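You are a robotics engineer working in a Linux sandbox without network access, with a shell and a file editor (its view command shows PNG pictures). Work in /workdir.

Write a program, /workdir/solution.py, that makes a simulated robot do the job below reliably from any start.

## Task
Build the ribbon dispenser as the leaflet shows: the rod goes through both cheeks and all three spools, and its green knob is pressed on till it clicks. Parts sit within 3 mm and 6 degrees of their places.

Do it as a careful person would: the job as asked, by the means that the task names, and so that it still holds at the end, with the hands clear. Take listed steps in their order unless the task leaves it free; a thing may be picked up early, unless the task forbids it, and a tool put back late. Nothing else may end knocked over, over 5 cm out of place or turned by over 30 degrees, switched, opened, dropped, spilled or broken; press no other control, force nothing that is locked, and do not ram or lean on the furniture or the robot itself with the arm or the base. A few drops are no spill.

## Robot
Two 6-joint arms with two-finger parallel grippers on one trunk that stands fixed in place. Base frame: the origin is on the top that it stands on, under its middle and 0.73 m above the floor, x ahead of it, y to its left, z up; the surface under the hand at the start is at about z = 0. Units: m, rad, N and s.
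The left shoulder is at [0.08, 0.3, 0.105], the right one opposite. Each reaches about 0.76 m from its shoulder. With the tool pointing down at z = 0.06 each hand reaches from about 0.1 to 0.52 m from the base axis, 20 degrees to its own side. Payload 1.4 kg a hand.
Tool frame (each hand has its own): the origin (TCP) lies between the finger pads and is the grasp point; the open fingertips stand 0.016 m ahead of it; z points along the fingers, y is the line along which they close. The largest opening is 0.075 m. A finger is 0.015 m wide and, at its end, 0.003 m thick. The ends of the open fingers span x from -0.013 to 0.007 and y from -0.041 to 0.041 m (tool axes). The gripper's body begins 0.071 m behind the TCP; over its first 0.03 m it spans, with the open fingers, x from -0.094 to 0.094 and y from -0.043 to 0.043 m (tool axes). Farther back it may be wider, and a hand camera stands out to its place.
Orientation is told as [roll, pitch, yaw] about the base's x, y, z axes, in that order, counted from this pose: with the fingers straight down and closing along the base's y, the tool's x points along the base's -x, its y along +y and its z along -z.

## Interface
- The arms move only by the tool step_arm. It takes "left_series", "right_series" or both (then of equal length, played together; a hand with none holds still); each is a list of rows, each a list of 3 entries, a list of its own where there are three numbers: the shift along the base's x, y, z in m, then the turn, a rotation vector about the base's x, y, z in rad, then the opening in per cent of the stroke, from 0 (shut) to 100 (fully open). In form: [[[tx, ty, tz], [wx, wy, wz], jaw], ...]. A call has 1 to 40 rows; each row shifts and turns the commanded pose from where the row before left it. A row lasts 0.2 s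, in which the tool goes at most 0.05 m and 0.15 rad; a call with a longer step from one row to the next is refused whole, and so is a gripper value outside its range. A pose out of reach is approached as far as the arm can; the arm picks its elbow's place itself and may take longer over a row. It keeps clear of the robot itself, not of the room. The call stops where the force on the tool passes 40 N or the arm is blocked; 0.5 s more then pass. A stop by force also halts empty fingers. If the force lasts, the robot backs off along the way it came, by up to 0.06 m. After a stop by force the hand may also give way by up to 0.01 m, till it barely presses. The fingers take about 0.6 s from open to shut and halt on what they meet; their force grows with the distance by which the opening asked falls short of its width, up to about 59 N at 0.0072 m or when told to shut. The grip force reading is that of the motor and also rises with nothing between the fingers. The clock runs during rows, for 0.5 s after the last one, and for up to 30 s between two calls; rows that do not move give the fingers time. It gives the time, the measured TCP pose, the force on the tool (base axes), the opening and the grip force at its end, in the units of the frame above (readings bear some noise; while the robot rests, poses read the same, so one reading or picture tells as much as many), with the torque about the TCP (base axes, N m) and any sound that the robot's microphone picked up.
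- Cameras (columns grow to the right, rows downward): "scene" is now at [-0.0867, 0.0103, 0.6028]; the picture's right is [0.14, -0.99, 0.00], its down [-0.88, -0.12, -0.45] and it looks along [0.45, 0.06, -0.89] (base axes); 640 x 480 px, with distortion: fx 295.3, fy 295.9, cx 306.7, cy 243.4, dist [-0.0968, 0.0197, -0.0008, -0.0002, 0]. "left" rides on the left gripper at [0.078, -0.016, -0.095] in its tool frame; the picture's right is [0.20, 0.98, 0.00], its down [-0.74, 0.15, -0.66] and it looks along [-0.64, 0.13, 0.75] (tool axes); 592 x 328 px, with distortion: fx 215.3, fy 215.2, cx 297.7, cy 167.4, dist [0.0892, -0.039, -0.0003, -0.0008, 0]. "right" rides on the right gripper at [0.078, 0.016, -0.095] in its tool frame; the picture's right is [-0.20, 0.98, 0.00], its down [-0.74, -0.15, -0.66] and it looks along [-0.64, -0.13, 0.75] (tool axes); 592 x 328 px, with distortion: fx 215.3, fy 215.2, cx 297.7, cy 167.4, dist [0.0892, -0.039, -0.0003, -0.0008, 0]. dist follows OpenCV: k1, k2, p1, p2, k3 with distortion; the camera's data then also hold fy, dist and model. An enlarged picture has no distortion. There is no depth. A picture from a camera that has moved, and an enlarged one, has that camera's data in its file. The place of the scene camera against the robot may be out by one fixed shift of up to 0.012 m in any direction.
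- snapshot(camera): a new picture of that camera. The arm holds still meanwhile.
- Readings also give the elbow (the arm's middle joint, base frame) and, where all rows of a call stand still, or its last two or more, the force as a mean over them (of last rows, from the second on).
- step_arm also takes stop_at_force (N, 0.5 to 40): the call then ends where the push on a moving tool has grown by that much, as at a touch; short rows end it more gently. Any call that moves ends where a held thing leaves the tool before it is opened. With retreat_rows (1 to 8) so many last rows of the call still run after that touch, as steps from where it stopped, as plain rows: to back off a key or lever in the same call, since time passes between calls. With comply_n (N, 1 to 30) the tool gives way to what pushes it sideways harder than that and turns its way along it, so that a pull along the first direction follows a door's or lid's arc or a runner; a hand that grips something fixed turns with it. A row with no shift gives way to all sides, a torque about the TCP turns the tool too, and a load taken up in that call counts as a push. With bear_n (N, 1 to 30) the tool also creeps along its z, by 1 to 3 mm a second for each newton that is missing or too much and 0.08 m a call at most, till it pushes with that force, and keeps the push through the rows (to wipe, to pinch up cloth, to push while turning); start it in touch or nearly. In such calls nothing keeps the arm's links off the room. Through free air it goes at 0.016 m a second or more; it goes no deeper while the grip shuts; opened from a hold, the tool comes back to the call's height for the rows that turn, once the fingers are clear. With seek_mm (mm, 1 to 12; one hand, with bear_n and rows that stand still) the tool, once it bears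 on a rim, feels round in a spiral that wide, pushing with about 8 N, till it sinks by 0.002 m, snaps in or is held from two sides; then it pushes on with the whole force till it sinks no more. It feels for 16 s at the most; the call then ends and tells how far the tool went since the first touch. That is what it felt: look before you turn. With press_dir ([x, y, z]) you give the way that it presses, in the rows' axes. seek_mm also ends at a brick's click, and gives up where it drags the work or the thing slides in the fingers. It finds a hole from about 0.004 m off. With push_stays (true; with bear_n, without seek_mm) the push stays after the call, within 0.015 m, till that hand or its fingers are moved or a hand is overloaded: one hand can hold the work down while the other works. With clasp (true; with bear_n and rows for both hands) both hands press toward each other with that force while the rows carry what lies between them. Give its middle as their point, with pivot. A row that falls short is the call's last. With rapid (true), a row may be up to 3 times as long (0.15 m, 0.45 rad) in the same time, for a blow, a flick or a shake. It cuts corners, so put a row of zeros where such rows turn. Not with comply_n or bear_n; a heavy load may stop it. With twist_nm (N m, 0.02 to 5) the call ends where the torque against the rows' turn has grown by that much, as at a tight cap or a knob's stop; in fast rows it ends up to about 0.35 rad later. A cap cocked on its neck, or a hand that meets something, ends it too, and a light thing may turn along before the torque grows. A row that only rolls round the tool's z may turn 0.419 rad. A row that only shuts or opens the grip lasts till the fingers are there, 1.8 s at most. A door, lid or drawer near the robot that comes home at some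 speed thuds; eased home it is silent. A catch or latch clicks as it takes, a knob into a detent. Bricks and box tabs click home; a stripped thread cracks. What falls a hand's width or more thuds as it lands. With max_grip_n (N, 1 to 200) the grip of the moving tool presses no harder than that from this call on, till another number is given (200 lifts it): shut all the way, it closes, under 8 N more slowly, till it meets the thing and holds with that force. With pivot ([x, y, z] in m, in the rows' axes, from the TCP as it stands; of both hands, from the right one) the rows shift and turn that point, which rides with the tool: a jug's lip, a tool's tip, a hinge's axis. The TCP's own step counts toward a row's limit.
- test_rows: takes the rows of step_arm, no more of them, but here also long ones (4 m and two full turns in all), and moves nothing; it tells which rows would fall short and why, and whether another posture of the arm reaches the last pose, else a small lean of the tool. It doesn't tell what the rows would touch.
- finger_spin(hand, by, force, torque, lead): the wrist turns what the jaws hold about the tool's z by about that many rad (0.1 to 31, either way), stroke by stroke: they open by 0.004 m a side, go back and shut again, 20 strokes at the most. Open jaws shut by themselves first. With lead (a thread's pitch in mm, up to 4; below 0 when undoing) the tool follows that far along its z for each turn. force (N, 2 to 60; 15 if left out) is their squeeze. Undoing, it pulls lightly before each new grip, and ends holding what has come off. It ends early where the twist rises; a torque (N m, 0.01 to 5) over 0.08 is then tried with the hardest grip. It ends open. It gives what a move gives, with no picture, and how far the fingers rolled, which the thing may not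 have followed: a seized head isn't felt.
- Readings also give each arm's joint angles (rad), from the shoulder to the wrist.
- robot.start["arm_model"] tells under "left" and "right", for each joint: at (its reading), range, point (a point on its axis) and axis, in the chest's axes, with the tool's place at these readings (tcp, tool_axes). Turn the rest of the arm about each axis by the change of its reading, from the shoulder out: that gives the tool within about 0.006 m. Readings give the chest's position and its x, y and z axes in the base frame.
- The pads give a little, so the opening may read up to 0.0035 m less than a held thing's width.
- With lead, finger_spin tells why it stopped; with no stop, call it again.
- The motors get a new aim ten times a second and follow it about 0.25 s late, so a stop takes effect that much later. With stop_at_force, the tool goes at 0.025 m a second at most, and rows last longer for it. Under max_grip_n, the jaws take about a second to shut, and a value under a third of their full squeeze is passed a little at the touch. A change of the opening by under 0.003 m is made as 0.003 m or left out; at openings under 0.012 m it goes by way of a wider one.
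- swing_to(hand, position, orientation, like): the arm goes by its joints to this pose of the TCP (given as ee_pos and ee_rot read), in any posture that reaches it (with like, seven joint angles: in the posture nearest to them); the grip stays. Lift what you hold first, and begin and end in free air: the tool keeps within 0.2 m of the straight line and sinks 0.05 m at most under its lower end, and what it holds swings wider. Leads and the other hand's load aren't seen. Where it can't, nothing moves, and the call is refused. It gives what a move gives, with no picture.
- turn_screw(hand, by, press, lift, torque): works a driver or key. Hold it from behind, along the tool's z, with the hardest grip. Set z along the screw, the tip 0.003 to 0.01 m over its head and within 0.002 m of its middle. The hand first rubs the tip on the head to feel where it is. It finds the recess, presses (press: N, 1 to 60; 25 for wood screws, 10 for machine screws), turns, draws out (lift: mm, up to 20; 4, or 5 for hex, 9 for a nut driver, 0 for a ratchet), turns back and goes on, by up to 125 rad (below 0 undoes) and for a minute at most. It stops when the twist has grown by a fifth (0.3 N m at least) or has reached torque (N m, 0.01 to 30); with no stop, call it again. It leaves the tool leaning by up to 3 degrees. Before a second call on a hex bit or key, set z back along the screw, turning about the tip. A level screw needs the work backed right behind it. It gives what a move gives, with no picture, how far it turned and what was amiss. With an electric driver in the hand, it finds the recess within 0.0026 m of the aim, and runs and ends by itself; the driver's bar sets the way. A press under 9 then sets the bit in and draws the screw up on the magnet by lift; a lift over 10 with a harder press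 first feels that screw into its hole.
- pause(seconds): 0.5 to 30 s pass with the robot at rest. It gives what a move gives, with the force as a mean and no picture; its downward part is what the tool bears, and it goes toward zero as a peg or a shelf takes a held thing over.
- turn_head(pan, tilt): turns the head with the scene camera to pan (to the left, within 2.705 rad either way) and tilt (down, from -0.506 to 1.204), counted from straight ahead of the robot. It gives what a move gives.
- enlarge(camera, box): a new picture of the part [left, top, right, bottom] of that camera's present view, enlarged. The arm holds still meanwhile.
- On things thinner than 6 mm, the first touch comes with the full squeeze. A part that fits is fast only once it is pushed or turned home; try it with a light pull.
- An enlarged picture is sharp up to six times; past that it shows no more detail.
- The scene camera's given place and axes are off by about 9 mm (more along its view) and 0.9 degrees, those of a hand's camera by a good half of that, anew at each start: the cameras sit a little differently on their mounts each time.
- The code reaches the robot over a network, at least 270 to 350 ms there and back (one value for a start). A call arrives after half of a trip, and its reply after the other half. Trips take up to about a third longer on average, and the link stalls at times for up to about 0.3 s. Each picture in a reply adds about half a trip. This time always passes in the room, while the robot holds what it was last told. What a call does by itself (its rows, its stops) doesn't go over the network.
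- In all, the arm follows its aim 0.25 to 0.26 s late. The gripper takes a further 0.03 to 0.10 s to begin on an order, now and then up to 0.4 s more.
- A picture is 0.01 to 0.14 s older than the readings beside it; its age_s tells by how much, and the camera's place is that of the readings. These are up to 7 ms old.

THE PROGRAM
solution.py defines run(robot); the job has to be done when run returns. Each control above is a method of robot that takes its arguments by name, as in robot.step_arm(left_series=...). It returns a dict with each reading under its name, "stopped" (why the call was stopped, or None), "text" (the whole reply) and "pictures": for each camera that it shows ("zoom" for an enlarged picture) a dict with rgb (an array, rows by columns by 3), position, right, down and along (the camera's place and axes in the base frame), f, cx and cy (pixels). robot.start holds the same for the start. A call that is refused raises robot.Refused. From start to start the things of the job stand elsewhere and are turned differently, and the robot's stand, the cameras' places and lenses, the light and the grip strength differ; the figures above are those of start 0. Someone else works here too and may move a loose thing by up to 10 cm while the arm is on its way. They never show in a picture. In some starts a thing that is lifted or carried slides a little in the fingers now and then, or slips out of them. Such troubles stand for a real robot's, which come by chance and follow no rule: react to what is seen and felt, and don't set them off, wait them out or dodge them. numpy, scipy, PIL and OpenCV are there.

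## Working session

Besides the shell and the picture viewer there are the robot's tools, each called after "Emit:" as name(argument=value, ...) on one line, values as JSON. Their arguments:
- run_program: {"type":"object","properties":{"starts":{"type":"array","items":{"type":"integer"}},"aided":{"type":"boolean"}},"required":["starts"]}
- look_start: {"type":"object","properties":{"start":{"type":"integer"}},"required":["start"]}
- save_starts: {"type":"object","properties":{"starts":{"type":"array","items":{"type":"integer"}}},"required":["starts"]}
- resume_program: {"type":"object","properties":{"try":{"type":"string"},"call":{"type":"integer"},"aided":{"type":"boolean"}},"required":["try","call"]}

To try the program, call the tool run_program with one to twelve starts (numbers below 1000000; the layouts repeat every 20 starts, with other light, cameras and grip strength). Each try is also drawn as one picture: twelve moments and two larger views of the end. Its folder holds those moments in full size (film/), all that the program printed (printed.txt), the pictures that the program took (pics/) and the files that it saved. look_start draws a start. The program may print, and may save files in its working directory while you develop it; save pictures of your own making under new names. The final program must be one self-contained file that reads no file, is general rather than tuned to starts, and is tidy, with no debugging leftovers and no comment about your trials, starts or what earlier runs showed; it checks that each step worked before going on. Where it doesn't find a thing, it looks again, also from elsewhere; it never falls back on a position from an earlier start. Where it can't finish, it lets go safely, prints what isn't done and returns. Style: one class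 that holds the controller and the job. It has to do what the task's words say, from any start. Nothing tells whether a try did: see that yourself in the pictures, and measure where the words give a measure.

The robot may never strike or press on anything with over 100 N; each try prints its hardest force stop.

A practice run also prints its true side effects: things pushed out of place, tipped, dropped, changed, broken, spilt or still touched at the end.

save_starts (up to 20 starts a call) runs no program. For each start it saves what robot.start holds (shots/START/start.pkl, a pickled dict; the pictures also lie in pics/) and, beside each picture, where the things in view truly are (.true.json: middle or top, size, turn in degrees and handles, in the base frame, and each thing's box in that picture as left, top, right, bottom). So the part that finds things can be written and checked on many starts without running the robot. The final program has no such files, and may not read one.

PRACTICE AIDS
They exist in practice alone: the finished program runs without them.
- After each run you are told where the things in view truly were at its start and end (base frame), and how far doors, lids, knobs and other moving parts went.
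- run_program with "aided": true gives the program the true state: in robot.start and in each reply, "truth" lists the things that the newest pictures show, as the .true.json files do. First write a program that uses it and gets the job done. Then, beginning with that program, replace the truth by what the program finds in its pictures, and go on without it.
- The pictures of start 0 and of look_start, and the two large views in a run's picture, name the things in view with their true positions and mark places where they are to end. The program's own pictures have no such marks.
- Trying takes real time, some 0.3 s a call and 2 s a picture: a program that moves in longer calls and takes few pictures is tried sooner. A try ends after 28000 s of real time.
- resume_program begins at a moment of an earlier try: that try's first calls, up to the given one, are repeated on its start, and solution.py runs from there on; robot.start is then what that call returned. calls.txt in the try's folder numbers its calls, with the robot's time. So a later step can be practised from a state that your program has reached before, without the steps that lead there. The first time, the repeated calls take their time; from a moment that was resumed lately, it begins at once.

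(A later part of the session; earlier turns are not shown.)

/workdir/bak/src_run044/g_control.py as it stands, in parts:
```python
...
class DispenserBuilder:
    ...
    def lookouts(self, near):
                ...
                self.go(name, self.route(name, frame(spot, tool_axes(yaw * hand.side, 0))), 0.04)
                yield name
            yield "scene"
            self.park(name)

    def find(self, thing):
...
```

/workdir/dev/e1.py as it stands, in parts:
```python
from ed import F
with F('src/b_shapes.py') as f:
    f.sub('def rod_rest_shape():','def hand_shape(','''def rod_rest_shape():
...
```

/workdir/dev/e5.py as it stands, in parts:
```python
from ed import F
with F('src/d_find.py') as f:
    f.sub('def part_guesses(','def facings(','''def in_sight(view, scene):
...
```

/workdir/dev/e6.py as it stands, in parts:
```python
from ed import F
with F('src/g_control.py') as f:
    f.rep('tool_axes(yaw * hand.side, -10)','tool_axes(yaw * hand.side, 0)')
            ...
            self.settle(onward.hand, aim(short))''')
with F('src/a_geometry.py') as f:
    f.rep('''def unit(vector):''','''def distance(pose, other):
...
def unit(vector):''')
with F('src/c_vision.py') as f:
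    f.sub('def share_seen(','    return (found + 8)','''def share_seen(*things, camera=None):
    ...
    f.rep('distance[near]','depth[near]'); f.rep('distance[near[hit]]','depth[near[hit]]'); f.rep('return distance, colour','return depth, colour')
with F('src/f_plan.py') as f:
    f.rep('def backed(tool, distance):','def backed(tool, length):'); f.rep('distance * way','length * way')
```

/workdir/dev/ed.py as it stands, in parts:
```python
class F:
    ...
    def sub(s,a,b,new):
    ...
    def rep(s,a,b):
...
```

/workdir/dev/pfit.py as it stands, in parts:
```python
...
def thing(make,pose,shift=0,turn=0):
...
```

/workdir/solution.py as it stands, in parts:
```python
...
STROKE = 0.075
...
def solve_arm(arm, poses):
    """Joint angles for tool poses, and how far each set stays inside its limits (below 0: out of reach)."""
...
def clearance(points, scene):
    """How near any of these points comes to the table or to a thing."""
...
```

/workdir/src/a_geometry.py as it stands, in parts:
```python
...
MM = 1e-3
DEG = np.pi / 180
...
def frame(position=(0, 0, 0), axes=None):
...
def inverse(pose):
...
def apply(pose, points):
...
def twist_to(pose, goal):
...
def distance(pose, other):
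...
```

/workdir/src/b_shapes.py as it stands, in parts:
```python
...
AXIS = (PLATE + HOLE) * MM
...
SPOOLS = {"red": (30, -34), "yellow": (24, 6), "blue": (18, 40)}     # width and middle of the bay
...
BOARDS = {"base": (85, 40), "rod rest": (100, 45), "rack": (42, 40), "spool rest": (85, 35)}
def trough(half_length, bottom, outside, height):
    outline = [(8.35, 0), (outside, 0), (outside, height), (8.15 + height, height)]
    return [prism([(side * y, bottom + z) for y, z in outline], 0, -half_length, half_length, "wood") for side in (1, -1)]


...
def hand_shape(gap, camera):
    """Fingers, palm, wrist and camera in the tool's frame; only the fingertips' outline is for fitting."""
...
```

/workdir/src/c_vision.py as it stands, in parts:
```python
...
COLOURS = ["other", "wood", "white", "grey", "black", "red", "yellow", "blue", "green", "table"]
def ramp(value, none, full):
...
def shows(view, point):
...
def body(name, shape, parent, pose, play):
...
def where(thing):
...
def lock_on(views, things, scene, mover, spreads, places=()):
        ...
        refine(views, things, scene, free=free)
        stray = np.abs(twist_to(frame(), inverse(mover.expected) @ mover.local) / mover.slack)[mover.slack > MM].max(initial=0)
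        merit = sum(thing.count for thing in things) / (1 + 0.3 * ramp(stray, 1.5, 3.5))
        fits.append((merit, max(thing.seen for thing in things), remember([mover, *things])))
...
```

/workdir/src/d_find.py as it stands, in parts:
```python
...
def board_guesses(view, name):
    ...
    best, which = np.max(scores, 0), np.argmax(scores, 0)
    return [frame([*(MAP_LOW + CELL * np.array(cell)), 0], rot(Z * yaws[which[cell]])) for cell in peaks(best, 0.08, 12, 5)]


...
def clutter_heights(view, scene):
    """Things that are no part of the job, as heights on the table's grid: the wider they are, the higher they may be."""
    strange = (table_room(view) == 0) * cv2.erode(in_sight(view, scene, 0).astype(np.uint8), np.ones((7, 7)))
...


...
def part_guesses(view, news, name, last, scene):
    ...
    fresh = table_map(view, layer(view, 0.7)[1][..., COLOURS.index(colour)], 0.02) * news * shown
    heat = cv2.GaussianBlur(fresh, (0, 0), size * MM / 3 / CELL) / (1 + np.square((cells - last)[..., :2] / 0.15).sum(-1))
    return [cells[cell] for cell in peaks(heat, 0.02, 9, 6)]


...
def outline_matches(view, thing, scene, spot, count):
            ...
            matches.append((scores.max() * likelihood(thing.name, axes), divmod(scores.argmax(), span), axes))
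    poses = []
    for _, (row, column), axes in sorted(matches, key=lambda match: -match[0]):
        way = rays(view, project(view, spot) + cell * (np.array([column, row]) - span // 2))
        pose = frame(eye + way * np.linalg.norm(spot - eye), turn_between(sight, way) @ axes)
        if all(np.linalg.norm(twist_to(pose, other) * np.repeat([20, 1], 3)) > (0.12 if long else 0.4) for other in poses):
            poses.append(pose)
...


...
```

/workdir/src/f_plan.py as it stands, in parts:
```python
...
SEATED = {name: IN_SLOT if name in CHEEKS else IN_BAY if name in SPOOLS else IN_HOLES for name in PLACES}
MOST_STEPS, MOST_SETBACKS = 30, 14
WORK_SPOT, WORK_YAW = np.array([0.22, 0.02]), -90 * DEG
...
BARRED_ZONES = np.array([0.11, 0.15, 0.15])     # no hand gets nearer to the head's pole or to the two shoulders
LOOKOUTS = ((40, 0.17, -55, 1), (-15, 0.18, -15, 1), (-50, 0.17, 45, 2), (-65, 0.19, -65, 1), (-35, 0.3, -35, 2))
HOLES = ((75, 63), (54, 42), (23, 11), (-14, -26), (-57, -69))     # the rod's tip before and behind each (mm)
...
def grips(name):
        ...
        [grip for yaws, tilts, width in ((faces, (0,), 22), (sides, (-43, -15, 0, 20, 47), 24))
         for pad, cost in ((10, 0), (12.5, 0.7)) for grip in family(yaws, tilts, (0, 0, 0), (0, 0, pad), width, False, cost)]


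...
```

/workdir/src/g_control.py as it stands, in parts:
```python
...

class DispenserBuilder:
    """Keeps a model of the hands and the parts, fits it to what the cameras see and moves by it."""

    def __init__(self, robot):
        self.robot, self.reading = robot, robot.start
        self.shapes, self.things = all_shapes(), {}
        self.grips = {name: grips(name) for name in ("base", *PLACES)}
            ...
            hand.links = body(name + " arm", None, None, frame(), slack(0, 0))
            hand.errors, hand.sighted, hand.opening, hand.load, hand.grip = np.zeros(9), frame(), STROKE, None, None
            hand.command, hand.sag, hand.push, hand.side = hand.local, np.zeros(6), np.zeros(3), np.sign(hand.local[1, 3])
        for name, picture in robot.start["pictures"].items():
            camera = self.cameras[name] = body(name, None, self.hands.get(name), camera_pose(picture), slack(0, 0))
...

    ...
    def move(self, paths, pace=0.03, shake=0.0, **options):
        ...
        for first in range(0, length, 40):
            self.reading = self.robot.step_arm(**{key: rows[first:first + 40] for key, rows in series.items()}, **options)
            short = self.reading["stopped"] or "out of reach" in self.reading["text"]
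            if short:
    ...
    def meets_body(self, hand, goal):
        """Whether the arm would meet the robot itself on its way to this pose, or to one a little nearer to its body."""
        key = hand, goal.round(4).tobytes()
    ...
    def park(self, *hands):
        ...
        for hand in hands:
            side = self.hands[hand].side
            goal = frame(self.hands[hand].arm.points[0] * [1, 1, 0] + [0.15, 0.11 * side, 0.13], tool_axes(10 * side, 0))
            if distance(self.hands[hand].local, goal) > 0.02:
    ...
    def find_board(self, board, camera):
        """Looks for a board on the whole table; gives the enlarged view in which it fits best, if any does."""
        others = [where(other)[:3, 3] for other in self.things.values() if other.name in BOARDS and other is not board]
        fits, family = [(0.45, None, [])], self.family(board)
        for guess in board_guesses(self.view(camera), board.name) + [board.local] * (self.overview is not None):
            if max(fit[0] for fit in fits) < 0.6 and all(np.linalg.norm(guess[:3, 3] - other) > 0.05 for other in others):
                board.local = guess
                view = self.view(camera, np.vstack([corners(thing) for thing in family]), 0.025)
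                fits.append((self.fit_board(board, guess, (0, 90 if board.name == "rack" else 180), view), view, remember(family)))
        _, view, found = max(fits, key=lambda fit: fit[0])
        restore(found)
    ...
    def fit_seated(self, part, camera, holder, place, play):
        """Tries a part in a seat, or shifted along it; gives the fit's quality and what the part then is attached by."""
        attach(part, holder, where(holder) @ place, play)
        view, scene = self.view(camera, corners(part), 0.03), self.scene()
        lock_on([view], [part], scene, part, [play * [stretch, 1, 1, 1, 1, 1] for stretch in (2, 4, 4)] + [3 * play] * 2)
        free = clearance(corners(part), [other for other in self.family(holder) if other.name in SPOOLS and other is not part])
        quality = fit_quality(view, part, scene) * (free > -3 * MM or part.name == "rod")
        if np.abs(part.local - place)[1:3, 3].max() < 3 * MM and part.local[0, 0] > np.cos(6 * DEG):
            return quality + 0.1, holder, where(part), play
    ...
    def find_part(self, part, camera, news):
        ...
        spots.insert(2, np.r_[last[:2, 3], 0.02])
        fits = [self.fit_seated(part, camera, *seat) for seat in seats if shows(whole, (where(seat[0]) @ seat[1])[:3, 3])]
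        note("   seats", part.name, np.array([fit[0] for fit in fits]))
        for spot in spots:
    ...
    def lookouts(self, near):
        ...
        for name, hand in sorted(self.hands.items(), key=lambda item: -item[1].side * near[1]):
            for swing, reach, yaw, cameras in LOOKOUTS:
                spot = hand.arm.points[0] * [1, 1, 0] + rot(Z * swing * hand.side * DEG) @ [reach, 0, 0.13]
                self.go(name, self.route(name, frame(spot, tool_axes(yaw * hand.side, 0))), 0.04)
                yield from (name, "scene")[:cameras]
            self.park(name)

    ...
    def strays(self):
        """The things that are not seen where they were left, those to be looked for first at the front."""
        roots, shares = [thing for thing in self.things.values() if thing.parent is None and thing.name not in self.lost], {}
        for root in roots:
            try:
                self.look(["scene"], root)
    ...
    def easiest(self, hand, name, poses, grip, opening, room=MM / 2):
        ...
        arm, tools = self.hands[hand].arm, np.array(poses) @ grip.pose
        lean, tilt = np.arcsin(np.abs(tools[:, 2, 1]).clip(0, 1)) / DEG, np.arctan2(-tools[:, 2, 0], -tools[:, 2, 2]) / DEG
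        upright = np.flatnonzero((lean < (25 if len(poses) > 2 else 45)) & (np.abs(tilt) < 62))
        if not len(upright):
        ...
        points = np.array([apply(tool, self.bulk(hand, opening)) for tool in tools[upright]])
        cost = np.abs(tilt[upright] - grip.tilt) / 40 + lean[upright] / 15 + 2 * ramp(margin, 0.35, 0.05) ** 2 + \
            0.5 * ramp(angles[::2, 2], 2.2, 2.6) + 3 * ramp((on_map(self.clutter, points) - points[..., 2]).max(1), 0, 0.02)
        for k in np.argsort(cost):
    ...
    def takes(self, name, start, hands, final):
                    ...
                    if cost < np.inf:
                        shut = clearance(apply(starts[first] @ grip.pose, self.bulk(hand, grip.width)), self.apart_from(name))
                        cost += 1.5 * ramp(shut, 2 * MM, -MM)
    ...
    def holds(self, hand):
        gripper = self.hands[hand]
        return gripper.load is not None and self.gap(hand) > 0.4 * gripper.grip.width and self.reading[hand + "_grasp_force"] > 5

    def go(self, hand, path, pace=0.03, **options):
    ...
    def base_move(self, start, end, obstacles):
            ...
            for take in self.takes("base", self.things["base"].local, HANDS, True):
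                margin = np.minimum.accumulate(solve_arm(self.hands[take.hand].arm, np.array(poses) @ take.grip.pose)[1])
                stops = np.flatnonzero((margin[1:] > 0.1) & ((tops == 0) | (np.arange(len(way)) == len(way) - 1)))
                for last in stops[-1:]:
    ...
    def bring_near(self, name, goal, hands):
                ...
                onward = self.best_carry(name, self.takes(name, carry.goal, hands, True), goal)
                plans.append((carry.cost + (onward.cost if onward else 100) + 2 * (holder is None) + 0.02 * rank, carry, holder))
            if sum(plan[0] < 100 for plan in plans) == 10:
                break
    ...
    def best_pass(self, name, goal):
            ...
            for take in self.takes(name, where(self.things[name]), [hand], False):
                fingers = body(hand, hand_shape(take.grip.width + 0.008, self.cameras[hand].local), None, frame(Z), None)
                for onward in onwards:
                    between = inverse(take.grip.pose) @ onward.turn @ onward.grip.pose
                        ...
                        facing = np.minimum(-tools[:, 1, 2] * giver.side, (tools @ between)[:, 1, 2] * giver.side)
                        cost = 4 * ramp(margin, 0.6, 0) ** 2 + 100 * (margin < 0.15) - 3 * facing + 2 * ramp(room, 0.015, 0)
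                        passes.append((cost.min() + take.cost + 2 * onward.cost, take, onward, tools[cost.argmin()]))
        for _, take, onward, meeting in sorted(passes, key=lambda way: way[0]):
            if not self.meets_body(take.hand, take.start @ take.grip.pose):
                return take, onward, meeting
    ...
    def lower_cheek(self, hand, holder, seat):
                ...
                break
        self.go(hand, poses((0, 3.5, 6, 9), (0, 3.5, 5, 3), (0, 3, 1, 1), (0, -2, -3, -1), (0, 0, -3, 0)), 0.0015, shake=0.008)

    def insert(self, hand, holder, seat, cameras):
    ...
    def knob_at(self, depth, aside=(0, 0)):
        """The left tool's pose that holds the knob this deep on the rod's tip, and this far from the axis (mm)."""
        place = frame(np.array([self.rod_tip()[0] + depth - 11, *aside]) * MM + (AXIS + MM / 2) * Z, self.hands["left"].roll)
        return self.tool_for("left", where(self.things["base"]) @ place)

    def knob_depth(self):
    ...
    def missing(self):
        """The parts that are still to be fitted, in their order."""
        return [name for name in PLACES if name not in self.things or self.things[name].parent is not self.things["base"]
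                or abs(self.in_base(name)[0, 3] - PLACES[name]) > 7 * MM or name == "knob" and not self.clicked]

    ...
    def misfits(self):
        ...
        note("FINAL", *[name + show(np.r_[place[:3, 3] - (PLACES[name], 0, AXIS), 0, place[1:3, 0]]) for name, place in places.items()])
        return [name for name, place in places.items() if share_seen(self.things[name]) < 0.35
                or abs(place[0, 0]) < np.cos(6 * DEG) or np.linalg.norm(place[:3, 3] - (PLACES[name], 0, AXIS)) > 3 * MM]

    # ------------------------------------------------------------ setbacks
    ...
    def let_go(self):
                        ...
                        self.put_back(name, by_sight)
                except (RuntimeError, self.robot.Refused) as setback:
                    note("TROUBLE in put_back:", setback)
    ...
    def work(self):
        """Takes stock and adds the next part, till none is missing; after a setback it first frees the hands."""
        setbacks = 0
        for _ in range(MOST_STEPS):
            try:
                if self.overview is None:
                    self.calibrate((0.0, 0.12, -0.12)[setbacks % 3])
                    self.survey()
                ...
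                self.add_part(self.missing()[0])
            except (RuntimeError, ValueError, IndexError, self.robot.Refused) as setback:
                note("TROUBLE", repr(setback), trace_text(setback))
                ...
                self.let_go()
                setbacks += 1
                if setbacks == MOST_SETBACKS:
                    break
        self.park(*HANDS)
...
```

```bash
cd /workdir/dev && cat > e.py <<'E'
from ed import F
with F('src/a_geometry.py') as f:
    f.s='''"""Builds the ribbon dispenser: two cheeks and three spools into the base, the rod through them, the knob on its tip.

The arms' readings are too coarse for the fits of these parts. So shapes of the parts are fitted to the edges in the
pictures, which gives the poses of the parts, of each hand and of what it holds, and every move goes by those poses.
"""

'''+f.s
with F('src/b_shapes.py') as f:
    f.rep('''-half_length, half_length, "wood") for side in (1, -1)]''','''-half_length, half_length, "wood")
            for side in (1, -1)]''')
with F('src/c_vision.py') as f:
    f.rep('''/ mover.slack)[mover.slack > MM].max(initial=0)''','''/ mover.slack)[mover.slack > MM]''')
    f.rep('ramp(stray, 1.5, 3.5)','ramp(stray.max(initial=0), 1.5, 3.5)')
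with F('src/d_find.py') as f:
    f.rep('''yaws[which[cell]])) for cell in''','''yaws[which[cell]]))
            for cell in''')
    f.rep("as heights on the table's grid: the wider they are, the higher they may be.","as heights on the table's grid: the wider, the higher they may be.")
    f.rep('''size * MM / 3 / CELL) / (1 + np.square((cells - last)[..., :2] / 0.15).sum(-1))''','''size * MM / 3 / CELL)
    heat = heat / (1 + np.square((cells - last)[..., :2] / 0.15).sum(-1))''')
    f.rep('''        if all(np.linalg.norm(twist_to(pose, other) * np.repeat([20, 1], 3)) > (0.12 if long else 0.4) for other in poses):''',
          '''        if all(np.linalg.norm(twist_to(pose, other) * np.repeat([20, 1], 3)) > apart for other in poses):''')
    f.rep('''    poses = []
    for _, (row''','''    poses, apart = [], 0.12 if long else 0.4
    for _, (row''')
with F('src/f_plan.py') as f:
    f.rep('''(12.5, 0.7)) for grip in''','''(12.5, 0.7))
         for grip in''')
    f.rep('MOST_STEPS, MOST_SETBACKS = 30, 14','MOST_STEPS, MOST_SETBACKS, MOST_REPEATS = 30, 14, 5')
    f.rep('LOOKOUTS = (','# For a search: the arm\'s swing to its own side, its reach, the hand\'s yaw, and whether the scene camera looks too.\nLOOKOUTS = (')
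    f.rep('((40, 0.17, -55, 1), (-15, 0.18, -15, 1), (-50, 0.17, 45, 2), (-65, 0.19, -65, 1), (-35, 0.3, -35, 2))','''((40, 0.17, -55, False), (-15, 0.18, -15, False), (-50, 0.17, 45, True), (-65, 0.19, -65, False),
            (-35, 0.3, -35, True))''')
with F('src/g_control.py') as f:
    f.rep('for swing, reach, yaw, cameras in LOOKOUTS','for swing, reach, yaw, from_above in LOOKOUTS')
    f.rep('''                yield from (name, "scene")[:cameras]
''','''                yield name
                if from_above:
                    yield "scene"
''')
    f.rep('''            hand.errors, hand.sighted, hand.opening, hand.load, hand.grip = np.zeros(9), frame(), STROKE, None, None
            hand.command, hand.sag, hand.push, hand.side = hand.local, np.zeros(6), np.zeros(3), np.sign(hand.local[1, 3])
''','''            hand.side, hand.errors, hand.sighted = np.sign(hand.local[1, 3]), np.zeros(9), frame()
            hand.command, hand.opening, hand.sag, hand.push = hand.local, STROKE, np.zeros(6), np.zeros(3)
            hand.load = hand.grip = hand.source = hand.roll = None
''')
    f.rep('''        self.robot, self.reading = robot, robot.start
''','''        self.robot, self.reading = robot, robot.start
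''')
    f.rep('''            self.reading = self.robot.step_arm(**{key: rows[first:first + 40] for key, rows in series.items()}, **options)
''','''            portion = {key: rows[first:first + 40] for key, rows in series.items()}
            self.reading = self.robot.step_arm(**portion, **options)
''')
    f.rep("Whether the arm would meet the robot itself on its way to this pose, or to one a little nearer to its body.","Whether the arm would meet the robot's body on its way to this pose, or to one a little nearer to it.")
    f.rep('''            side = self.hands[hand].side
            goal = frame(self.hands[hand].arm.points[0] * [1, 1, 0] + [0.15''','''            side, shoulder = self.hands[hand].side, self.hands[hand].arm.points[0]
            goal = frame(shoulder * [1, 1, 0] + [0.15''')
    f.rep('''            if max(fit[0] for fit in fits) < 0.6 and all(np.linalg.norm(guess[:3, 3] - other) > 0.05 for other in others):''','''            if max(fit[0] for fit in fits) < 0.6 and all(distance(guess, other) > 0.05 for other in others):''')
    f.rep('''others = [where(other)[:3, 3] for other in self.things.values() if other.name in BOARDS''','''others = [where(other) for other in self.things.values() if other.name in BOARDS''')
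    f.rep('''                fits.append((self.fit_board(board, guess, (0, 90 if board.name == "rack" else 180), view), view, remember(family)))
''','''                share = self.fit_board(board, guess, (0, 90 if board.name == "rack" else 180), view)
                fits.append((share, view, remember(family)))
''')
    f.rep("gives the fit's quality and what the part then is attached by.","gives the fit's quality and how to attach the part.")
    f.rep('''        lock_on([view], [part], scene, part, [play * [stretch, 1, 1, 1, 1, 1] for stretch in (2, 4, 4)] + [3 * play] * 2)
        free = clearance(corners(part), [other for other in self.family(holder) if other.name in SPOOLS and other is not part])
        quality = fit_quality(view, part, scene) * (free > -3 * MM or part.name == "rod")
''','''        spreads = [play * [stretch, 1, 1, 1, 1, 1] for stretch in (2, 4, 4)] + [3 * play] * 2
        lock_on([view], [part], scene, part, spreads)
        spools = [other for other in self.family(holder) if other.name in SPOOLS and other is not part]
        quality = fit_quality(view, part, scene) * (clearance(corners(part), spools) > -3 * MM or part.name == "rod")
''')
    f.rep('''        fits = [self.fit_seated(part, camera, *seat) for seat in seats if shows(whole, (where(seat[0]) @ seat[1])[:3, 3])]
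''','''        fits = [self.fit_seated(part, camera, holder, place, play) for holder, place, play in seats
                if shows(whole, (where(holder) @ place)[:3, 3])]
''')
    f.rep('''        roots, shares = [thing for thing in self.things.values() if thing.parent is None and thing.name not in self.lost], {}
        for root in roots:
''','''        shares = {}
        for root in [thing for thing in self.things.values() if thing.parent is None and thing.name not in self.lost]:
''')
    f.rep('''        lean, tilt = np.arcsin(np.abs(tools[:, 2, 1]).clip(0, 1)) / DEG, np.arctan2(-tools[:, 2, 0], -tools[:, 2, 2]) / DEG
''','''        lean = np.arcsin(np.abs(tools[:, 2, 1]).clip(0, 1)) / DEG
        tilt = np.arctan2(-tools[:, 2, 0], -tools[:, 2, 2]) / DEG
''')
    f.rep('''        cost = np.abs(tilt[upright] - grip.tilt) / 40''','''        in_clutter = (on_map(self.clutter, points) - points[..., 2]).max(1)
        cost = np.abs(tilt[upright] - grip.tilt) / 40''')
    f.rep('3 * ramp((on_map(self.clutter, points) - points[..., 2]).max(1), 0, 0.02)','3 * ramp(in_clutter, 0, 0.02)')
    f.sub('''                        shut = clearance(''','''                        break''','''                        shut = apply(starts[first] @ grip.pose, self.bulk(hand, grip.width))
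                        cost += extra + grip.cost + 1.5 * ramp(clearance(shut, self.apart_from(name)), 2 * MM, -MM)
                        ways.append(SimpleNamespace(cost=cost, hand=hand, grip=grip, opening=opening,
                                                    start=starts[first], turn=inverse(start) @ starts[first]))
''')
    f.rep('''        gripper = self.hands[hand]
        return gripper.load is not None and self.gap(hand) > 0.4 * gripper.grip.width and self.reading[hand + "_grasp_force"] > 5
''','''        gripper, force = self.hands[hand], self.reading[hand + "_grasp_force"]
        return gripper.load is not None and self.gap(hand) > 0.4 * gripper.grip.width and force > 5
''')
    f.rep('''                margin = np.minimum.accumulate(solve_arm(self.hands[take.hand].arm, np.array(poses) @ take.grip.pose)[1])
''','''                tools = np.array(poses) @ take.grip.pose
                margin = np.minimum.accumulate(solve_arm(self.hands[take.hand].arm, tools)[1])
''')
    f.rep('''                plans.append((carry.cost + (onward.cost if onward else 100) + 2 * (holder is None) + 0.02 * rank, carry, holder))
''','''                cost = carry.cost + (onward.cost if onward else 100) + 2 * (holder is None) + 0.02 * rank
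                plans.append((cost, carry, holder))
''')
    f.rep('''                fingers = body(hand, hand_shape(take.grip.width + 0.008, self.cameras[hand].local), None, frame(Z), None)
''','''                shape = hand_shape(take.grip.width + 0.008, self.cameras[hand].local)
                fingers = body(hand, shape, None, frame(Z), None)
''')
    f.rep('''                        cost = 4 * ramp(margin, 0.6, 0) ** 2 + 100 * (margin < 0.15) - 3 * facing + 2 * ramp(room, 0.015, 0)
                        passes.append((cost.min() + take.cost + 2 * onward.cost, take, onward, tools[cost.argmin()]))
''','''                        cost = 4 * ramp(margin, 0.6, 0) ** 2 + 100 * (margin < 0.15) - 3 * facing
                        cost += 2 * ramp(room, 0.015, 0) + take.cost + 2 * onward.cost
                        passes.append((cost.min(), take, onward, tools[cost.argmin()]))
''')
    f.rep('''        self.go(hand, poses((0, 3.5, 6, 9), (0, 3.5, 5, 3), (0, 3, 1, 1), (0, -2, -3, -1), (0, 0, -3, 0)), 0.0015, shake=0.008)
''','''        home = poses((0, 3.5, 6, 9), (0, 3.5, 5, 3), (0, 3, 1, 1), (0, -2, -3, -1), (0, 0, -3, 0))
        self.go(hand, home, 0.0015, shake=0.008)
''')
    f.rep('''        place = frame(np.array([self.rod_tip()[0] + depth - 11, *aside]) * MM + (AXIS + MM / 2) * Z, self.hands["left"].roll)
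        return self.tool_for("left", where(self.things["base"]) @ place)
''','''        spot = np.array([self.rod_tip()[0] + depth - 11, *aside]) * MM + (AXIS + MM / 2) * Z
        return self.tool_for("left", where(self.things["base"]) @ frame(spot, self.hands["left"].roll))
''')
    f.rep('''        return [name for name in PLACES if name not in self.things or''','''        return [name for name in PLACES
                if name not in self.things or''')
    f.rep('''        return [name for name, place in places.items() if share_seen(self.things[name]) < 0.35
                or abs(place[0, 0]) < np.cos(6 * DEG) or np.linalg.norm(''','''        return [name for name, place in places.items()
                if share_seen(self.things[name]) < 0.35 or abs(place[0, 0]) < np.cos(6 * DEG)
                or np.linalg.norm(''')
    f.rep('except (RuntimeError, self.robot.Refused) as setback','except (*SETBACKS, self.robot.Refused) as setback')
    f.rep('except (RuntimeError, ValueError, IndexError, self.robot.Refused) as setback','except (*SETBACKS, self.robot.Refused) as setback')
    f.rep('''class DispenserBuilder:''','''SETBACKS = (RuntimeError, ValueError, IndexError, cv2.error)     # a step failed, or a picture gave nothing to fit


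class DispenserBuilder:''')
    f.rep('        setbacks = 0\n','        setbacks = []\n')
    f.rep('[setbacks % 3]','[len(setbacks) % 3]')
    f.rep('''                setbacks += 1
                if setbacks == MOST_SETBACKS:
''','''                setbacks.append(str(setback))
                if len(setbacks) == MOST_SETBACKS or setbacks[-MOST_REPEATS:] == setbacks[-1:] * MOST_REPEATS:
''')
E
python3 e.py && cd .. && python3 dev/build.py final && awk 'length>120' solution.py | wc -l; sed -n 100,322p src/c_vision.py
```

```text
2121 lines
0
    half = size * np.clip((np.ptp(pixels, axis=0) / size).max(), 1 / 6, 1) / 2
    middle = np.clip((pixels.min(0) + pixels.max(0)) / 2, half, size - half)
    return np.rint(np.r_[middle - half, middle + half]).astype(int).tolist()


# ---------------------------------------------------------------- fitting shapes to pictures
# A body (part, hand or camera) rides on a parent or stands in the world. Its slack says how far it may be from
# where it is expected, along and about its own axes.

def slack(shift, turn):
    return np.r_[np.broadcast_to(shift, 3) * MM, np.broadcast_to(turn, 3) * DEG] + 1e-7


def attach(thing, parent, pose, play):
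    thing.parent, thing.slack = parent, play
    thing.local = thing.expected = pose if parent is None else inverse(where(parent)) @ pose
    return thing


def body(name, shape, parent, pose, play):
    return attach(SimpleNamespace(name=name, shape=shape, seen=0.0, count=0), parent, pose, play)


def where(thing):
    return np.eye(4) if thing is None else where(thing.parent) @ thing.local


def lineage(thing):
    return [] if thing is None else [thing] + lineage(thing.parent)


def rides_on(thing, carrier):
    return any(link is carrier for link in lineage(thing))


def remember(things):
    return [(thing, dict(vars(thing))) for thing in things]


def restore(memory):
    for thing, state in memory:
        vars(thing).update(state)


def corners(thing):
    return apply(where(thing), np.vstack([part.corners for part in thing.shape.solids]))


def cast(eye, directions, scene, inset=0.0):
    """Distance to the first solid along each ray, that solid's colour, and how far its face there looks up."""
    depth, upward = np.full(len(directions), np.inf), np.ones(len(directions))
    colour = np.zeros(len(directions), int)
    for thing in scene:
        pose, solids = where(thing), thing.shape.solids
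        origin, local = apply(inverse(pose), eye), directions @ pose[:3, :3]
        middles = np.array([part.middle for part in solids]) - origin
        passes = (middles @ local.T) ** 2 > ((middles ** 2).sum(1) - [part.radius ** 2 for part in solids])[:, None]
        for k in np.flatnonzero(passes.any(1)):
            near, planes = np.flatnonzero(passes[k]), solids[k].planes
            rate = local[near] @ planes[:, :3].T + 1e-12
            reach = -(planes[:, :3] @ origin + planes[:, 3] + inset) / rate
            face = np.where(rate < 0, reach, -np.inf).argmax(1)
            enter = reach[np.arange(len(near)), face]
            hit = (enter < np.where(rate >= 0, reach, np.inf).min(1)) & (enter > 0) & (enter < depth[near])
            depth[near[hit]] = enter[hit]
            colour[near[hit]] = COLOURS.index(solids[k].colour)
            upward[near[hit]] = planes[face[hit], :3] @ pose[2, :3]
    return depth, colour, upward


def visible_edges(view, things, scene, margin, most=600, least=1.0):
    """The edge points of things that show in a view, with the colours and shades due on their two sides."""
    camera, found = where(view.camera), []
    eye = camera[:3, 3]
    for owner, thing in enumerate(things):
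        pose, edges = where(thing), thing.shape.edges
        sight = edges[:, :3] - apply(inverse(pose), eye)
        edges = edges[(sight * edges[:, 6:9]).sum(1) * (sight * edges[:, 9:]).sum(1) <= 0]
        points = apply(pose, edges[:, :3])
        pixels = project(view, points)
        along = project(view, apply(pose, edges[:, :3] + MM * edges[:, 3:6])) - pixels
        depth = (points - eye) @ camera[:3, 2]
        keep = ((pixels > 3) & (pixels < view.size - 4)).all(1) & (depth > 0.02)
        keep = np.flatnonzero(keep & (np.linalg.norm(along, axis=1) * depth > 0.25 * MM * view.focal[0]))
        keep = keep[np.linspace(0, len(keep) - 1, min(most, len(keep))).astype(int)]
        found.append((points[keep], pixels[keep], unit(along[keep])[:, ::-1] * [1, -1], np.full(len(keep), owner)))
    found = [np.concatenate(column) for column in zip(*found)]
    clear = cast(eye, unit(found[0] - eye), scene, 0.12 * MM)[0] > np.linalg.norm(found[0] - eye, axis=1)
    points, pixels, normal, owner = (column[clear] for column in found)
    across = normal * margin * (least + (1 - least) * (0.618 * np.arange(len(points)) % 1))[:, None]
    beside = rays(view, np.vstack([pixels - across, pixels + across]))
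    _, sides, upward = (values.reshape(2, -1) for values in cast(eye, beside, scene))
    shows = (sides != COLOURS.index("black")).any(0)
    return SimpleNamespace(points=points[shows], pixels=pixels[shows], normal=normal[shows], owner=owner[shows],
                           across=across[shows], sides=sides.T[shows], shading=(upward[1] - upward[0])[shows])


def weighted(edges):
    """Lets edges of a rare direction count for more."""
    edges.weight = ((edges.normal @ edges.normal.T) ** 16).sum(1) ** -0.6
    return edges


def contrast(step):
    return np.sqrt(step[..., 0] ** 2 + 6 * step[..., 1] ** 2 + 3 * step[..., 2] ** 2)


def edge_score(view, pixels, edges, blur):
    """How well the colours and shades on both sides of the edges agree with the picture, for rows of places."""
    tone, like = layer(view, blur)
    lights, colours, inside = [], 0.0, True
    for sign, own, other in ((-1, *edges.sides.T), (1, *edges.sides.T[::-1])):
        spot = np.rint(pixels + sign * edges.across).astype(np.int32)
        inside = inside & ((spot >= 0) & (spot < view.size)).all(-1)
        index = (spot[..., 1] * view.size[0] + spot[..., 0]) * inside
        lights.append(np.take(tone, 3 * index))
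        colours = colours + (np.take(like, index * len(COLOURS) + own) - np.take(like, index * len(COLOURS) + other))
    step = np.clip((lights[1] - lights[0]) / 0.3, -1, 1)
    shades = 0.5 * step * np.clip(edges.shading / 0.3, -1, 1) + 0.3 * np.abs(step)
    score = np.where(edges.sides[:, 0] == edges.sides[:, 1], shades, colours) * inside
    return score @ edges.weight / (edges.weight.sum() + 4)


def search(views, things, scene, mover, spread, gaps=(12, 7, 4), seed=0):
    """Moves one body, with all that rides on it, to where the things' edges fit the views best."""
    random, start, pose = np.random.default_rng(seed), mover.local, where(mover)
    riding, size = rides_on(views[0].camera, mover), 40 + 35 * int((spread > 1e-4).sum())
    twists = random.normal(size=(size, 6)) * spread * np.linspace(0, 1.5, size)[:, None] ** 0.5
    for gap in gaps:
        before, after = (pose, where(mover)) if riding else (where(mover), pose)
        outlines = [weighted(visible_edges(view, things, scene, gap, 130 + 500 // len(things), 0.25)) for view in views]
        score, trial = np.full(size, -np.inf), twists
        for _ in range(8):
            shifts, turns = trial[:, None, :3], rot(trial[:, 3:])
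            new = -0.002 * np.square(trial / spread).sum(1)
            for view, edges in zip(views, outlines):
                points = apply(inverse(before), edges.points)
                moved = (points - shifts) @ turns if riding else points @ turns.transpose(0, 2, 1) + shifts
                new += edge_score(view, project(view, apply(after, moved)), edges, 1 + gap / 16)
            twists, score = np.where((new > score)[:, None], trial, twists), np.maximum(new, score)
            leaders = twists[np.argsort(-score)[random.integers(size // 6, size=size)]]
            trial = twists + random.uniform(0.2, 0.9, (size, 1)) * (leaders - twists) + \
                random.uniform(0.05, 0.7, (size, 1)) * (random.permutation(twists) - random.permutation(twists))
        best = twists[score.argmax()]
        mover.local = start @ frame(best[:3], rot(best[3:]))


def sample(image, spots):
    spots = spots.astype(np.float32)
    return cv2.remap(image, spots[..., 0], spots[..., 1], cv2.INTER_LINEAR, borderMode=cv2.BORDER_REPLICATE)


def find_edges(view, edges, reach):
    """Looks across each edge point for the real edge: its offset in pixels and how clear it is."""
    if not len(edges.points):
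        return np.zeros((2, 0))
    steps = np.arange(-reach - 3, reach + 3.1, 0.5)
    line = edges.pixels[:, None] + steps[:, None] * edges.normal[:, None]
    along = edges.normal[:, None, ::-1] * [1, -1]
    rgb = sum(sample(view.smooth, line + shift * along) for shift in (-3, -1.5, 0, 1.5, 3)) / 5
    tone = log_colour(rgb) - view.table
    like, rows = likeness(tone, rgb), np.arange(len(rgb))
    fit = like[rows, :-12, edges.sides[:, 0]] * like[rows, 12:, edges.sides[:, 1]]
    level = (rgb[:, 2:-10] + rgb[:, 10:-2]) / 2 + 8
    slope = (rgb[:, 8:-4] - rgb[:, 4:-8]) / level
    slope = np.stack([slope[..., 1], slope[..., 0] - slope[..., 1], slope[..., 2] - slope[..., 1]], -1)
    same = (edges.sides[:, 0] == edges.sides[:, 1])[:, None]
    strength = contrast(slope)
    clear = fit * ramp(strength, np.where(same, 0.025, 0.06), np.where(same, 0.14, 0.35))
    middle = strength[:, 1:-1]
    peak = (middle >= strength[:, :-2]) & (middle > strength[:, 2:])
    offsets = steps[7:-7]
    merit = peak * clear[:, 1:-1] * middle ** 0.5 * np.exp(-0.5 * (offsets / (0.6 * reach)) ** 2)
    k = merit.argmax(1)
    low, top, high = strength[rows, k], strength[rows, k + 1], strength[rows, k + 2]
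    fraction = np.clip((high - low) / np.maximum(2 * (2 * top - low - high), 1e-6), -0.5, 0.5)
    return offsets[k] + 0.5 * fraction, (peak * clear[:, 1:-1])[rows, k]


def edges_met(offsets, clearness):
    return ramp(clearness, 0.05, 0.4) * (np.abs(offsets) < 1.3)


def refine(views, things, scene, reaches=(6, 4, 2.5), free=None):
    """Fits the free bodies (else the things, cameras and their carriers) to the views; notes how much was seen."""
    free = free or [link for end in things + [view.camera for view in views] for link in lineage(end)]
    bodies = {b.name: b for b in free}
    slot = {name: slice(6 * i, 6 * i + 6) for i, name in enumerate(bodies)}
    spread = np.concatenate([b.slack for b in bodies.values()])
    for reach in reaches:
        measures = []
        for index, view in enumerate(views):
            eye, axes = where(view.camera)[:3, 3], where(view.camera)[:3, :3]
            edges = visible_edges(view, things, scene, 3)
            local = (edges.points - eye) @ axes
            pull = edges.normal * view.focal / local[:, 2:]
            pull = np.c_[pull, -(pull * local[:, :2]).sum(1) / local[:, 2]] @ axes.T
            row = np.zeros((len(local), len(spread)))
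            for name, b in bodies.items():
                sign = np.array([float(rides_on(thing, b)) - rides_on(view.camera, b) for thing in things])
                own = sign[edges.owner, None] * pull @ where(b)[:3, :3]
                row[:, slot[name]] = np.c_[own, np.cross(apply(inverse(where(b)), edges.points), own)]
            measures.append((row * spread, *find_edges(view, edges, reach), edges.owner, np.full(len(row), index)))
        rows, offsets, weights, owners, sources = (np.concatenate(column) for column in zip(*measures))
        drift = np.concatenate([twist_to(frame(), inverse(b.expected) @ b.local) for b in bodies.values()]) / spread
        step = np.zeros(len(spread))
        for scale in np.linspace(reach / 2, max(0.7, reach / 5), 6):
            weight = 0.3 * weights / (1 + ((offsets - rows @ step) / scale) ** 2) ** 2
            firmness = rows.T @ (rows * weight[:, None]) + np.eye(len(spread))
            step = np.linalg.solve(firmness, rows.T @ (weight * offsets) - drift)
        for name, b in bodies.items():
            twist = (step * spread)[slot[name]]
            b.local = b.local @ frame(twist[:3], rot(twist[3:]))
    found = edges_met(offsets - rows @ step, weights)
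    for owner, thing in enumerate(things):
        parts = [found[(owners == owner) & (sources == index)] for index in range(len(views))]
        thing.count = found[owners == owner].sum()
        thing.seen = thing.count / max((owners == owner).sum(), 10)
        thing.seen_by = {view.camera.name: (part.sum(), len(part)) for view, part in zip(views, parts)}


def share_seen(*things, camera=None):
    """How much the last fit found of what should have shown of these things; what is all but hidden passes."""
```

```bash
cd /workdir && grep -n "shows" src/c_vision.py | head -20; grep -n "body" src/a_geometry.py | head -20; wc -l solution.py
```

```text
82:def shows(view, point):
192:    shows = (sides != COLOURS.index("black")).any(0)
193:    return SimpleNamespace(points=points[shows], pixels=pixels[shows], normal=normal[shows], owner=owner[shows],
194:                           across=across[shows], sides=sides.T[shows], shading=(upward[1] - upward[0])[shows])
105:    body = SimpleNamespace(planes=planes, colour=colour, corners=corners, middle=middle,
107:    return SimpleNamespace(solids=[body], edges=np.vstack(edges))
2121 solution.py
```

```bash
cd /workdir && python3 - <<'E'
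import sys
sys.path.insert(0,'dev')
import re
p='src/c_vision.py'; s=open(p).read()
a='''    shows = (sides != COLOURS.index("black")).any(0)
    return SimpleNamespace(points=points[shows], pixels=pixels[shows], normal=normal[shows], owner=owner[shows],
                           across=across[shows], sides=sides.T[shows], shading=(upward[1] - upward[0])[shows])'''
b='''    clear = (sides != COLOURS.index("black")).any(0)
    return SimpleNamespace(points=points[clear], pixels=pixels[clear], normal=normal[clear], owner=owner[clear],
                           across=across[clear], sides=sides.T[clear], shading=(upward[1] - upward[0])[clear])'''
assert a in s
open(p,'w').write(s.replace(a,b))
E
sed -n 160,195p src/c_vision.py; sed -n 85,110p src/a_geometry.py; grep -n "def clear\b\|def clear(" src/*.py
```

```text
            reach = -(planes[:, :3] @ origin + planes[:, 3] + inset) / rate
            face = np.where(rate < 0, reach, -np.inf).argmax(1)
            enter = reach[np.arange(len(near)), face]
            hit = (enter < np.where(rate >= 0, reach, np.inf).min(1)) & (enter > 0) & (enter < depth[near])
            depth[near[hit]] = enter[hit]
            colour[near[hit]] = COLOURS.index(solids[k].colour)
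            upward[near[hit]] = planes[face[hit], :3] @ pose[2, :3]
    return depth, colour, upward


def visible_edges(view, things, scene, margin, most=600, least=1.0):
    """The edge points of things that show in a view, with the colours and shades due on their two sides."""
    camera, found = where(view.camera), []
    eye = camera[:3, 3]
    for owner, thing in enumerate(things):
        pose, edges = where(thing), thing.shape.edges
        sight = edges[:, :3] - apply(inverse(pose), eye)
        edges = edges[(sight * edges[:, 6:9]).sum(1) * (sight * edges[:, 9:]).sum(1) <= 0]
        points = apply(pose, edges[:, :3])
        pixels = project(view, points)
        along = project(view, apply(pose, edges[:, :3] + MM * edges[:, 3:6])) - pixels
        depth = (points - eye) @ camera[:3, 2]
        keep = ((pixels > 3) & (pixels < view.size - 4)).all(1) & (depth > 0.02)
        keep = np.flatnonzero(keep & (np.linalg.norm(along, axis=1) * depth > 0.25 * MM * view.focal[0]))
        keep = keep[np.linspace(0, len(keep) - 1, min(most, len(keep))).astype(int)]
        found.append((points[keep], pixels[keep], unit(along[keep])[:, ::-1] * [1, -1], np.full(len(keep), owner)))
    found = [np.concatenate(column) for column in zip(*found)]
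    clear = cast(eye, unit(found[0] - eye), scene, 0.12 * MM)[0] > np.linalg.norm(found[0] - eye, axis=1)
    points, pixels, normal, owner = (column[clear] for column in found)
    across = normal * margin * (least + (1 - least) * (0.618 * np.arange(len(points)) % 1))[:, None]
    beside = rays(view, np.vstack([pixels - across, pixels + across]))
    _, sides, upward = (values.reshape(2, -1) for values in cast(eye, beside, scene))
    clear = (sides != COLOURS.index("black")).any(0)
    return SimpleNamespace(points=points[clear], pixels=pixels[clear], normal=normal[clear], owner=owner[clear],
                           across=across[clear], sides=sides.T[clear], shading=(upward[1] - upward[0])[clear])

    count = max(1, int(round(np.linalg.norm(b - a) / spacing)))
    share = (np.arange(count) + 0.5) / count
    return np.c_[(a + share[:, None] * (b - a)) * MM, np.tile(unit(b - a), (count, 1))]


def solid(corners, colour, outlined=True):
    """A convex solid. Its gentle edges keep both face normals, since they show only in outline."""
    hull = ConvexHull(np.array(corners, float))
    edges = [np.zeros((0, 12))]
    for face, others in enumerate(hull.neighbors if outlined else []):
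        for k, other in enumerate(others):
            near, far = hull.equations[[face, other], :3]
            if other < face or near @ far > 0.99999:
                continue
            points = edge_points(*hull.points[np.delete(hull.simplices[face], k)])
            normals = np.r_[near, far] if near @ far > np.cos(20 * DEG) else np.zeros(6)
            edges.append(np.c_[points, np.tile(normals, (len(points), 1))])
    planes = np.unique(np.round(hull.equations, 4), axis=0) * [1, 1, 1, MM]
    corners = hull.points[hull.vertices] * MM
    middle = (corners.min(0) + corners.max(0)) / 2
    body = SimpleNamespace(planes=planes, colour=colour, corners=corners, middle=middle,
                           radius=np.linalg.norm(corners - middle, axis=1).max())
    return SimpleNamespace(solids=[body], edges=np.vstack(edges))


def drawn(points):
```

```bash
cd /workdir && python3 - <<'E'
p='src/c_vision.py'; s=open(p).read()
a='''    clear = (sides != COLOURS.index("black")).any(0)
    return SimpleNamespace(points=points[clear], pixels=pixels[clear], normal=normal[clear], owner=owner[clear],
                           across=across[clear], sides=sides.T[clear], shading=(upward[1] - upward[0])[clear])'''
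b='''    keep = (sides != COLOURS.index("black")).any(0)
    return SimpleNamespace(points=points[keep], pixels=pixels[keep], normal=normal[keep], owner=owner[keep],
                           across=across[keep], sides=sides.T[keep], shading=(upward[1] - upward[0])[keep])'''
assert a in s
open(p,'w').write(s.replace(a,b))
p='src/a_geometry.py'; s=open(p).read()
a='''    body = SimpleNamespace(planes=planes, colour=colour, corners=corners, middle=middle,
                           radius=np.linalg.norm(corners - middle, axis=1).max())
    return SimpleNamespace(solids=[body], edges=np.vstack(edges))'''
b='''    piece = SimpleNamespace(planes=planes, colour=colour, corners=corners, middle=middle,
                            radius=np.linalg.norm(corners - middle, axis=1).max())
    return SimpleNamespace(solids=[piece], edges=np.vstack(edges))'''
assert a in s
open(p,'w').write(s.replace(a,b))
E
python3 dev/build.py final; wc -l solution.py; python3 -c "import ast;ast.parse(open('solution.py').read())"; python3 -m pyflakes solution.py 2>&1 | head; grep -n "^class " solution.py; grep -n "note(\|checkpoint(\|open(\|truth\|imwrite\|pickle" solution.py; cp solution.py bak/final_ctx13_start.py; sed -n 1,60p solution.py
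```

```text
2121 lines
2121 solution.py
python3.13: No module named pyflakes
1076:class DispenserBuilder:
"""Builds the ribbon dispenser: two cheeks and three spools into the base, the rod through them, the knob on its tip.

The arms' readings are too coarse for the fits of these parts. So shapes of the parts are fitted to the edges in the
pictures, which gives the poses of the parts, of each hand and of what it holds, and every move goes by those poses.
"""

from types import SimpleNamespace

import cv2
import numpy as np
from scipy.spatial import ConvexHull
from scipy.spatial.transform import Rotation

MM = 1e-3
DEG = np.pi / 180
X, Y, Z = np.eye(3)
DOWN = np.diag([-1.0, 1.0, -1.0])


# ---------------------------------------------------------------- poses

def rot(vector):
    return Rotation.from_rotvec(vector).as_matrix()


def rotvec(matrix):
    return Rotation.from_matrix(matrix).as_rotvec()


def frame(position=(0, 0, 0), axes=None):
    pose = np.eye(4)
    pose[:3, 3] = position
    if axes is not None:
        pose[:3, :3] = axes
    return pose


def inverse(pose):
    return frame(-pose[:3, :3].T @ pose[:3, 3], pose[:3, :3].T)


def apply(pose, points):
    return np.asarray(points, float) @ pose[:3, :3].T + pose[:3, 3]


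def nudge(pose, twist):
    """Shifts a pose and turns it about its own origin, both in the world's axes."""
    return frame(pose[:3, 3] + twist[:3], rot(twist[3:]) @ pose[:3, :3])


def twist_to(pose, goal):
    return np.r_[goal[:3, 3] - pose[:3, 3], rotvec(goal[:3, :3] @ pose[:3, :3].T)]


def distance(pose, other):
    return float(np.linalg.norm(pose[:3, 3] - other[:3, 3]))


def unit(vector):
    return vector / np.maximum(np.linalg.norm(vector, axis=-1, keepdims=True), 1e-12)
```

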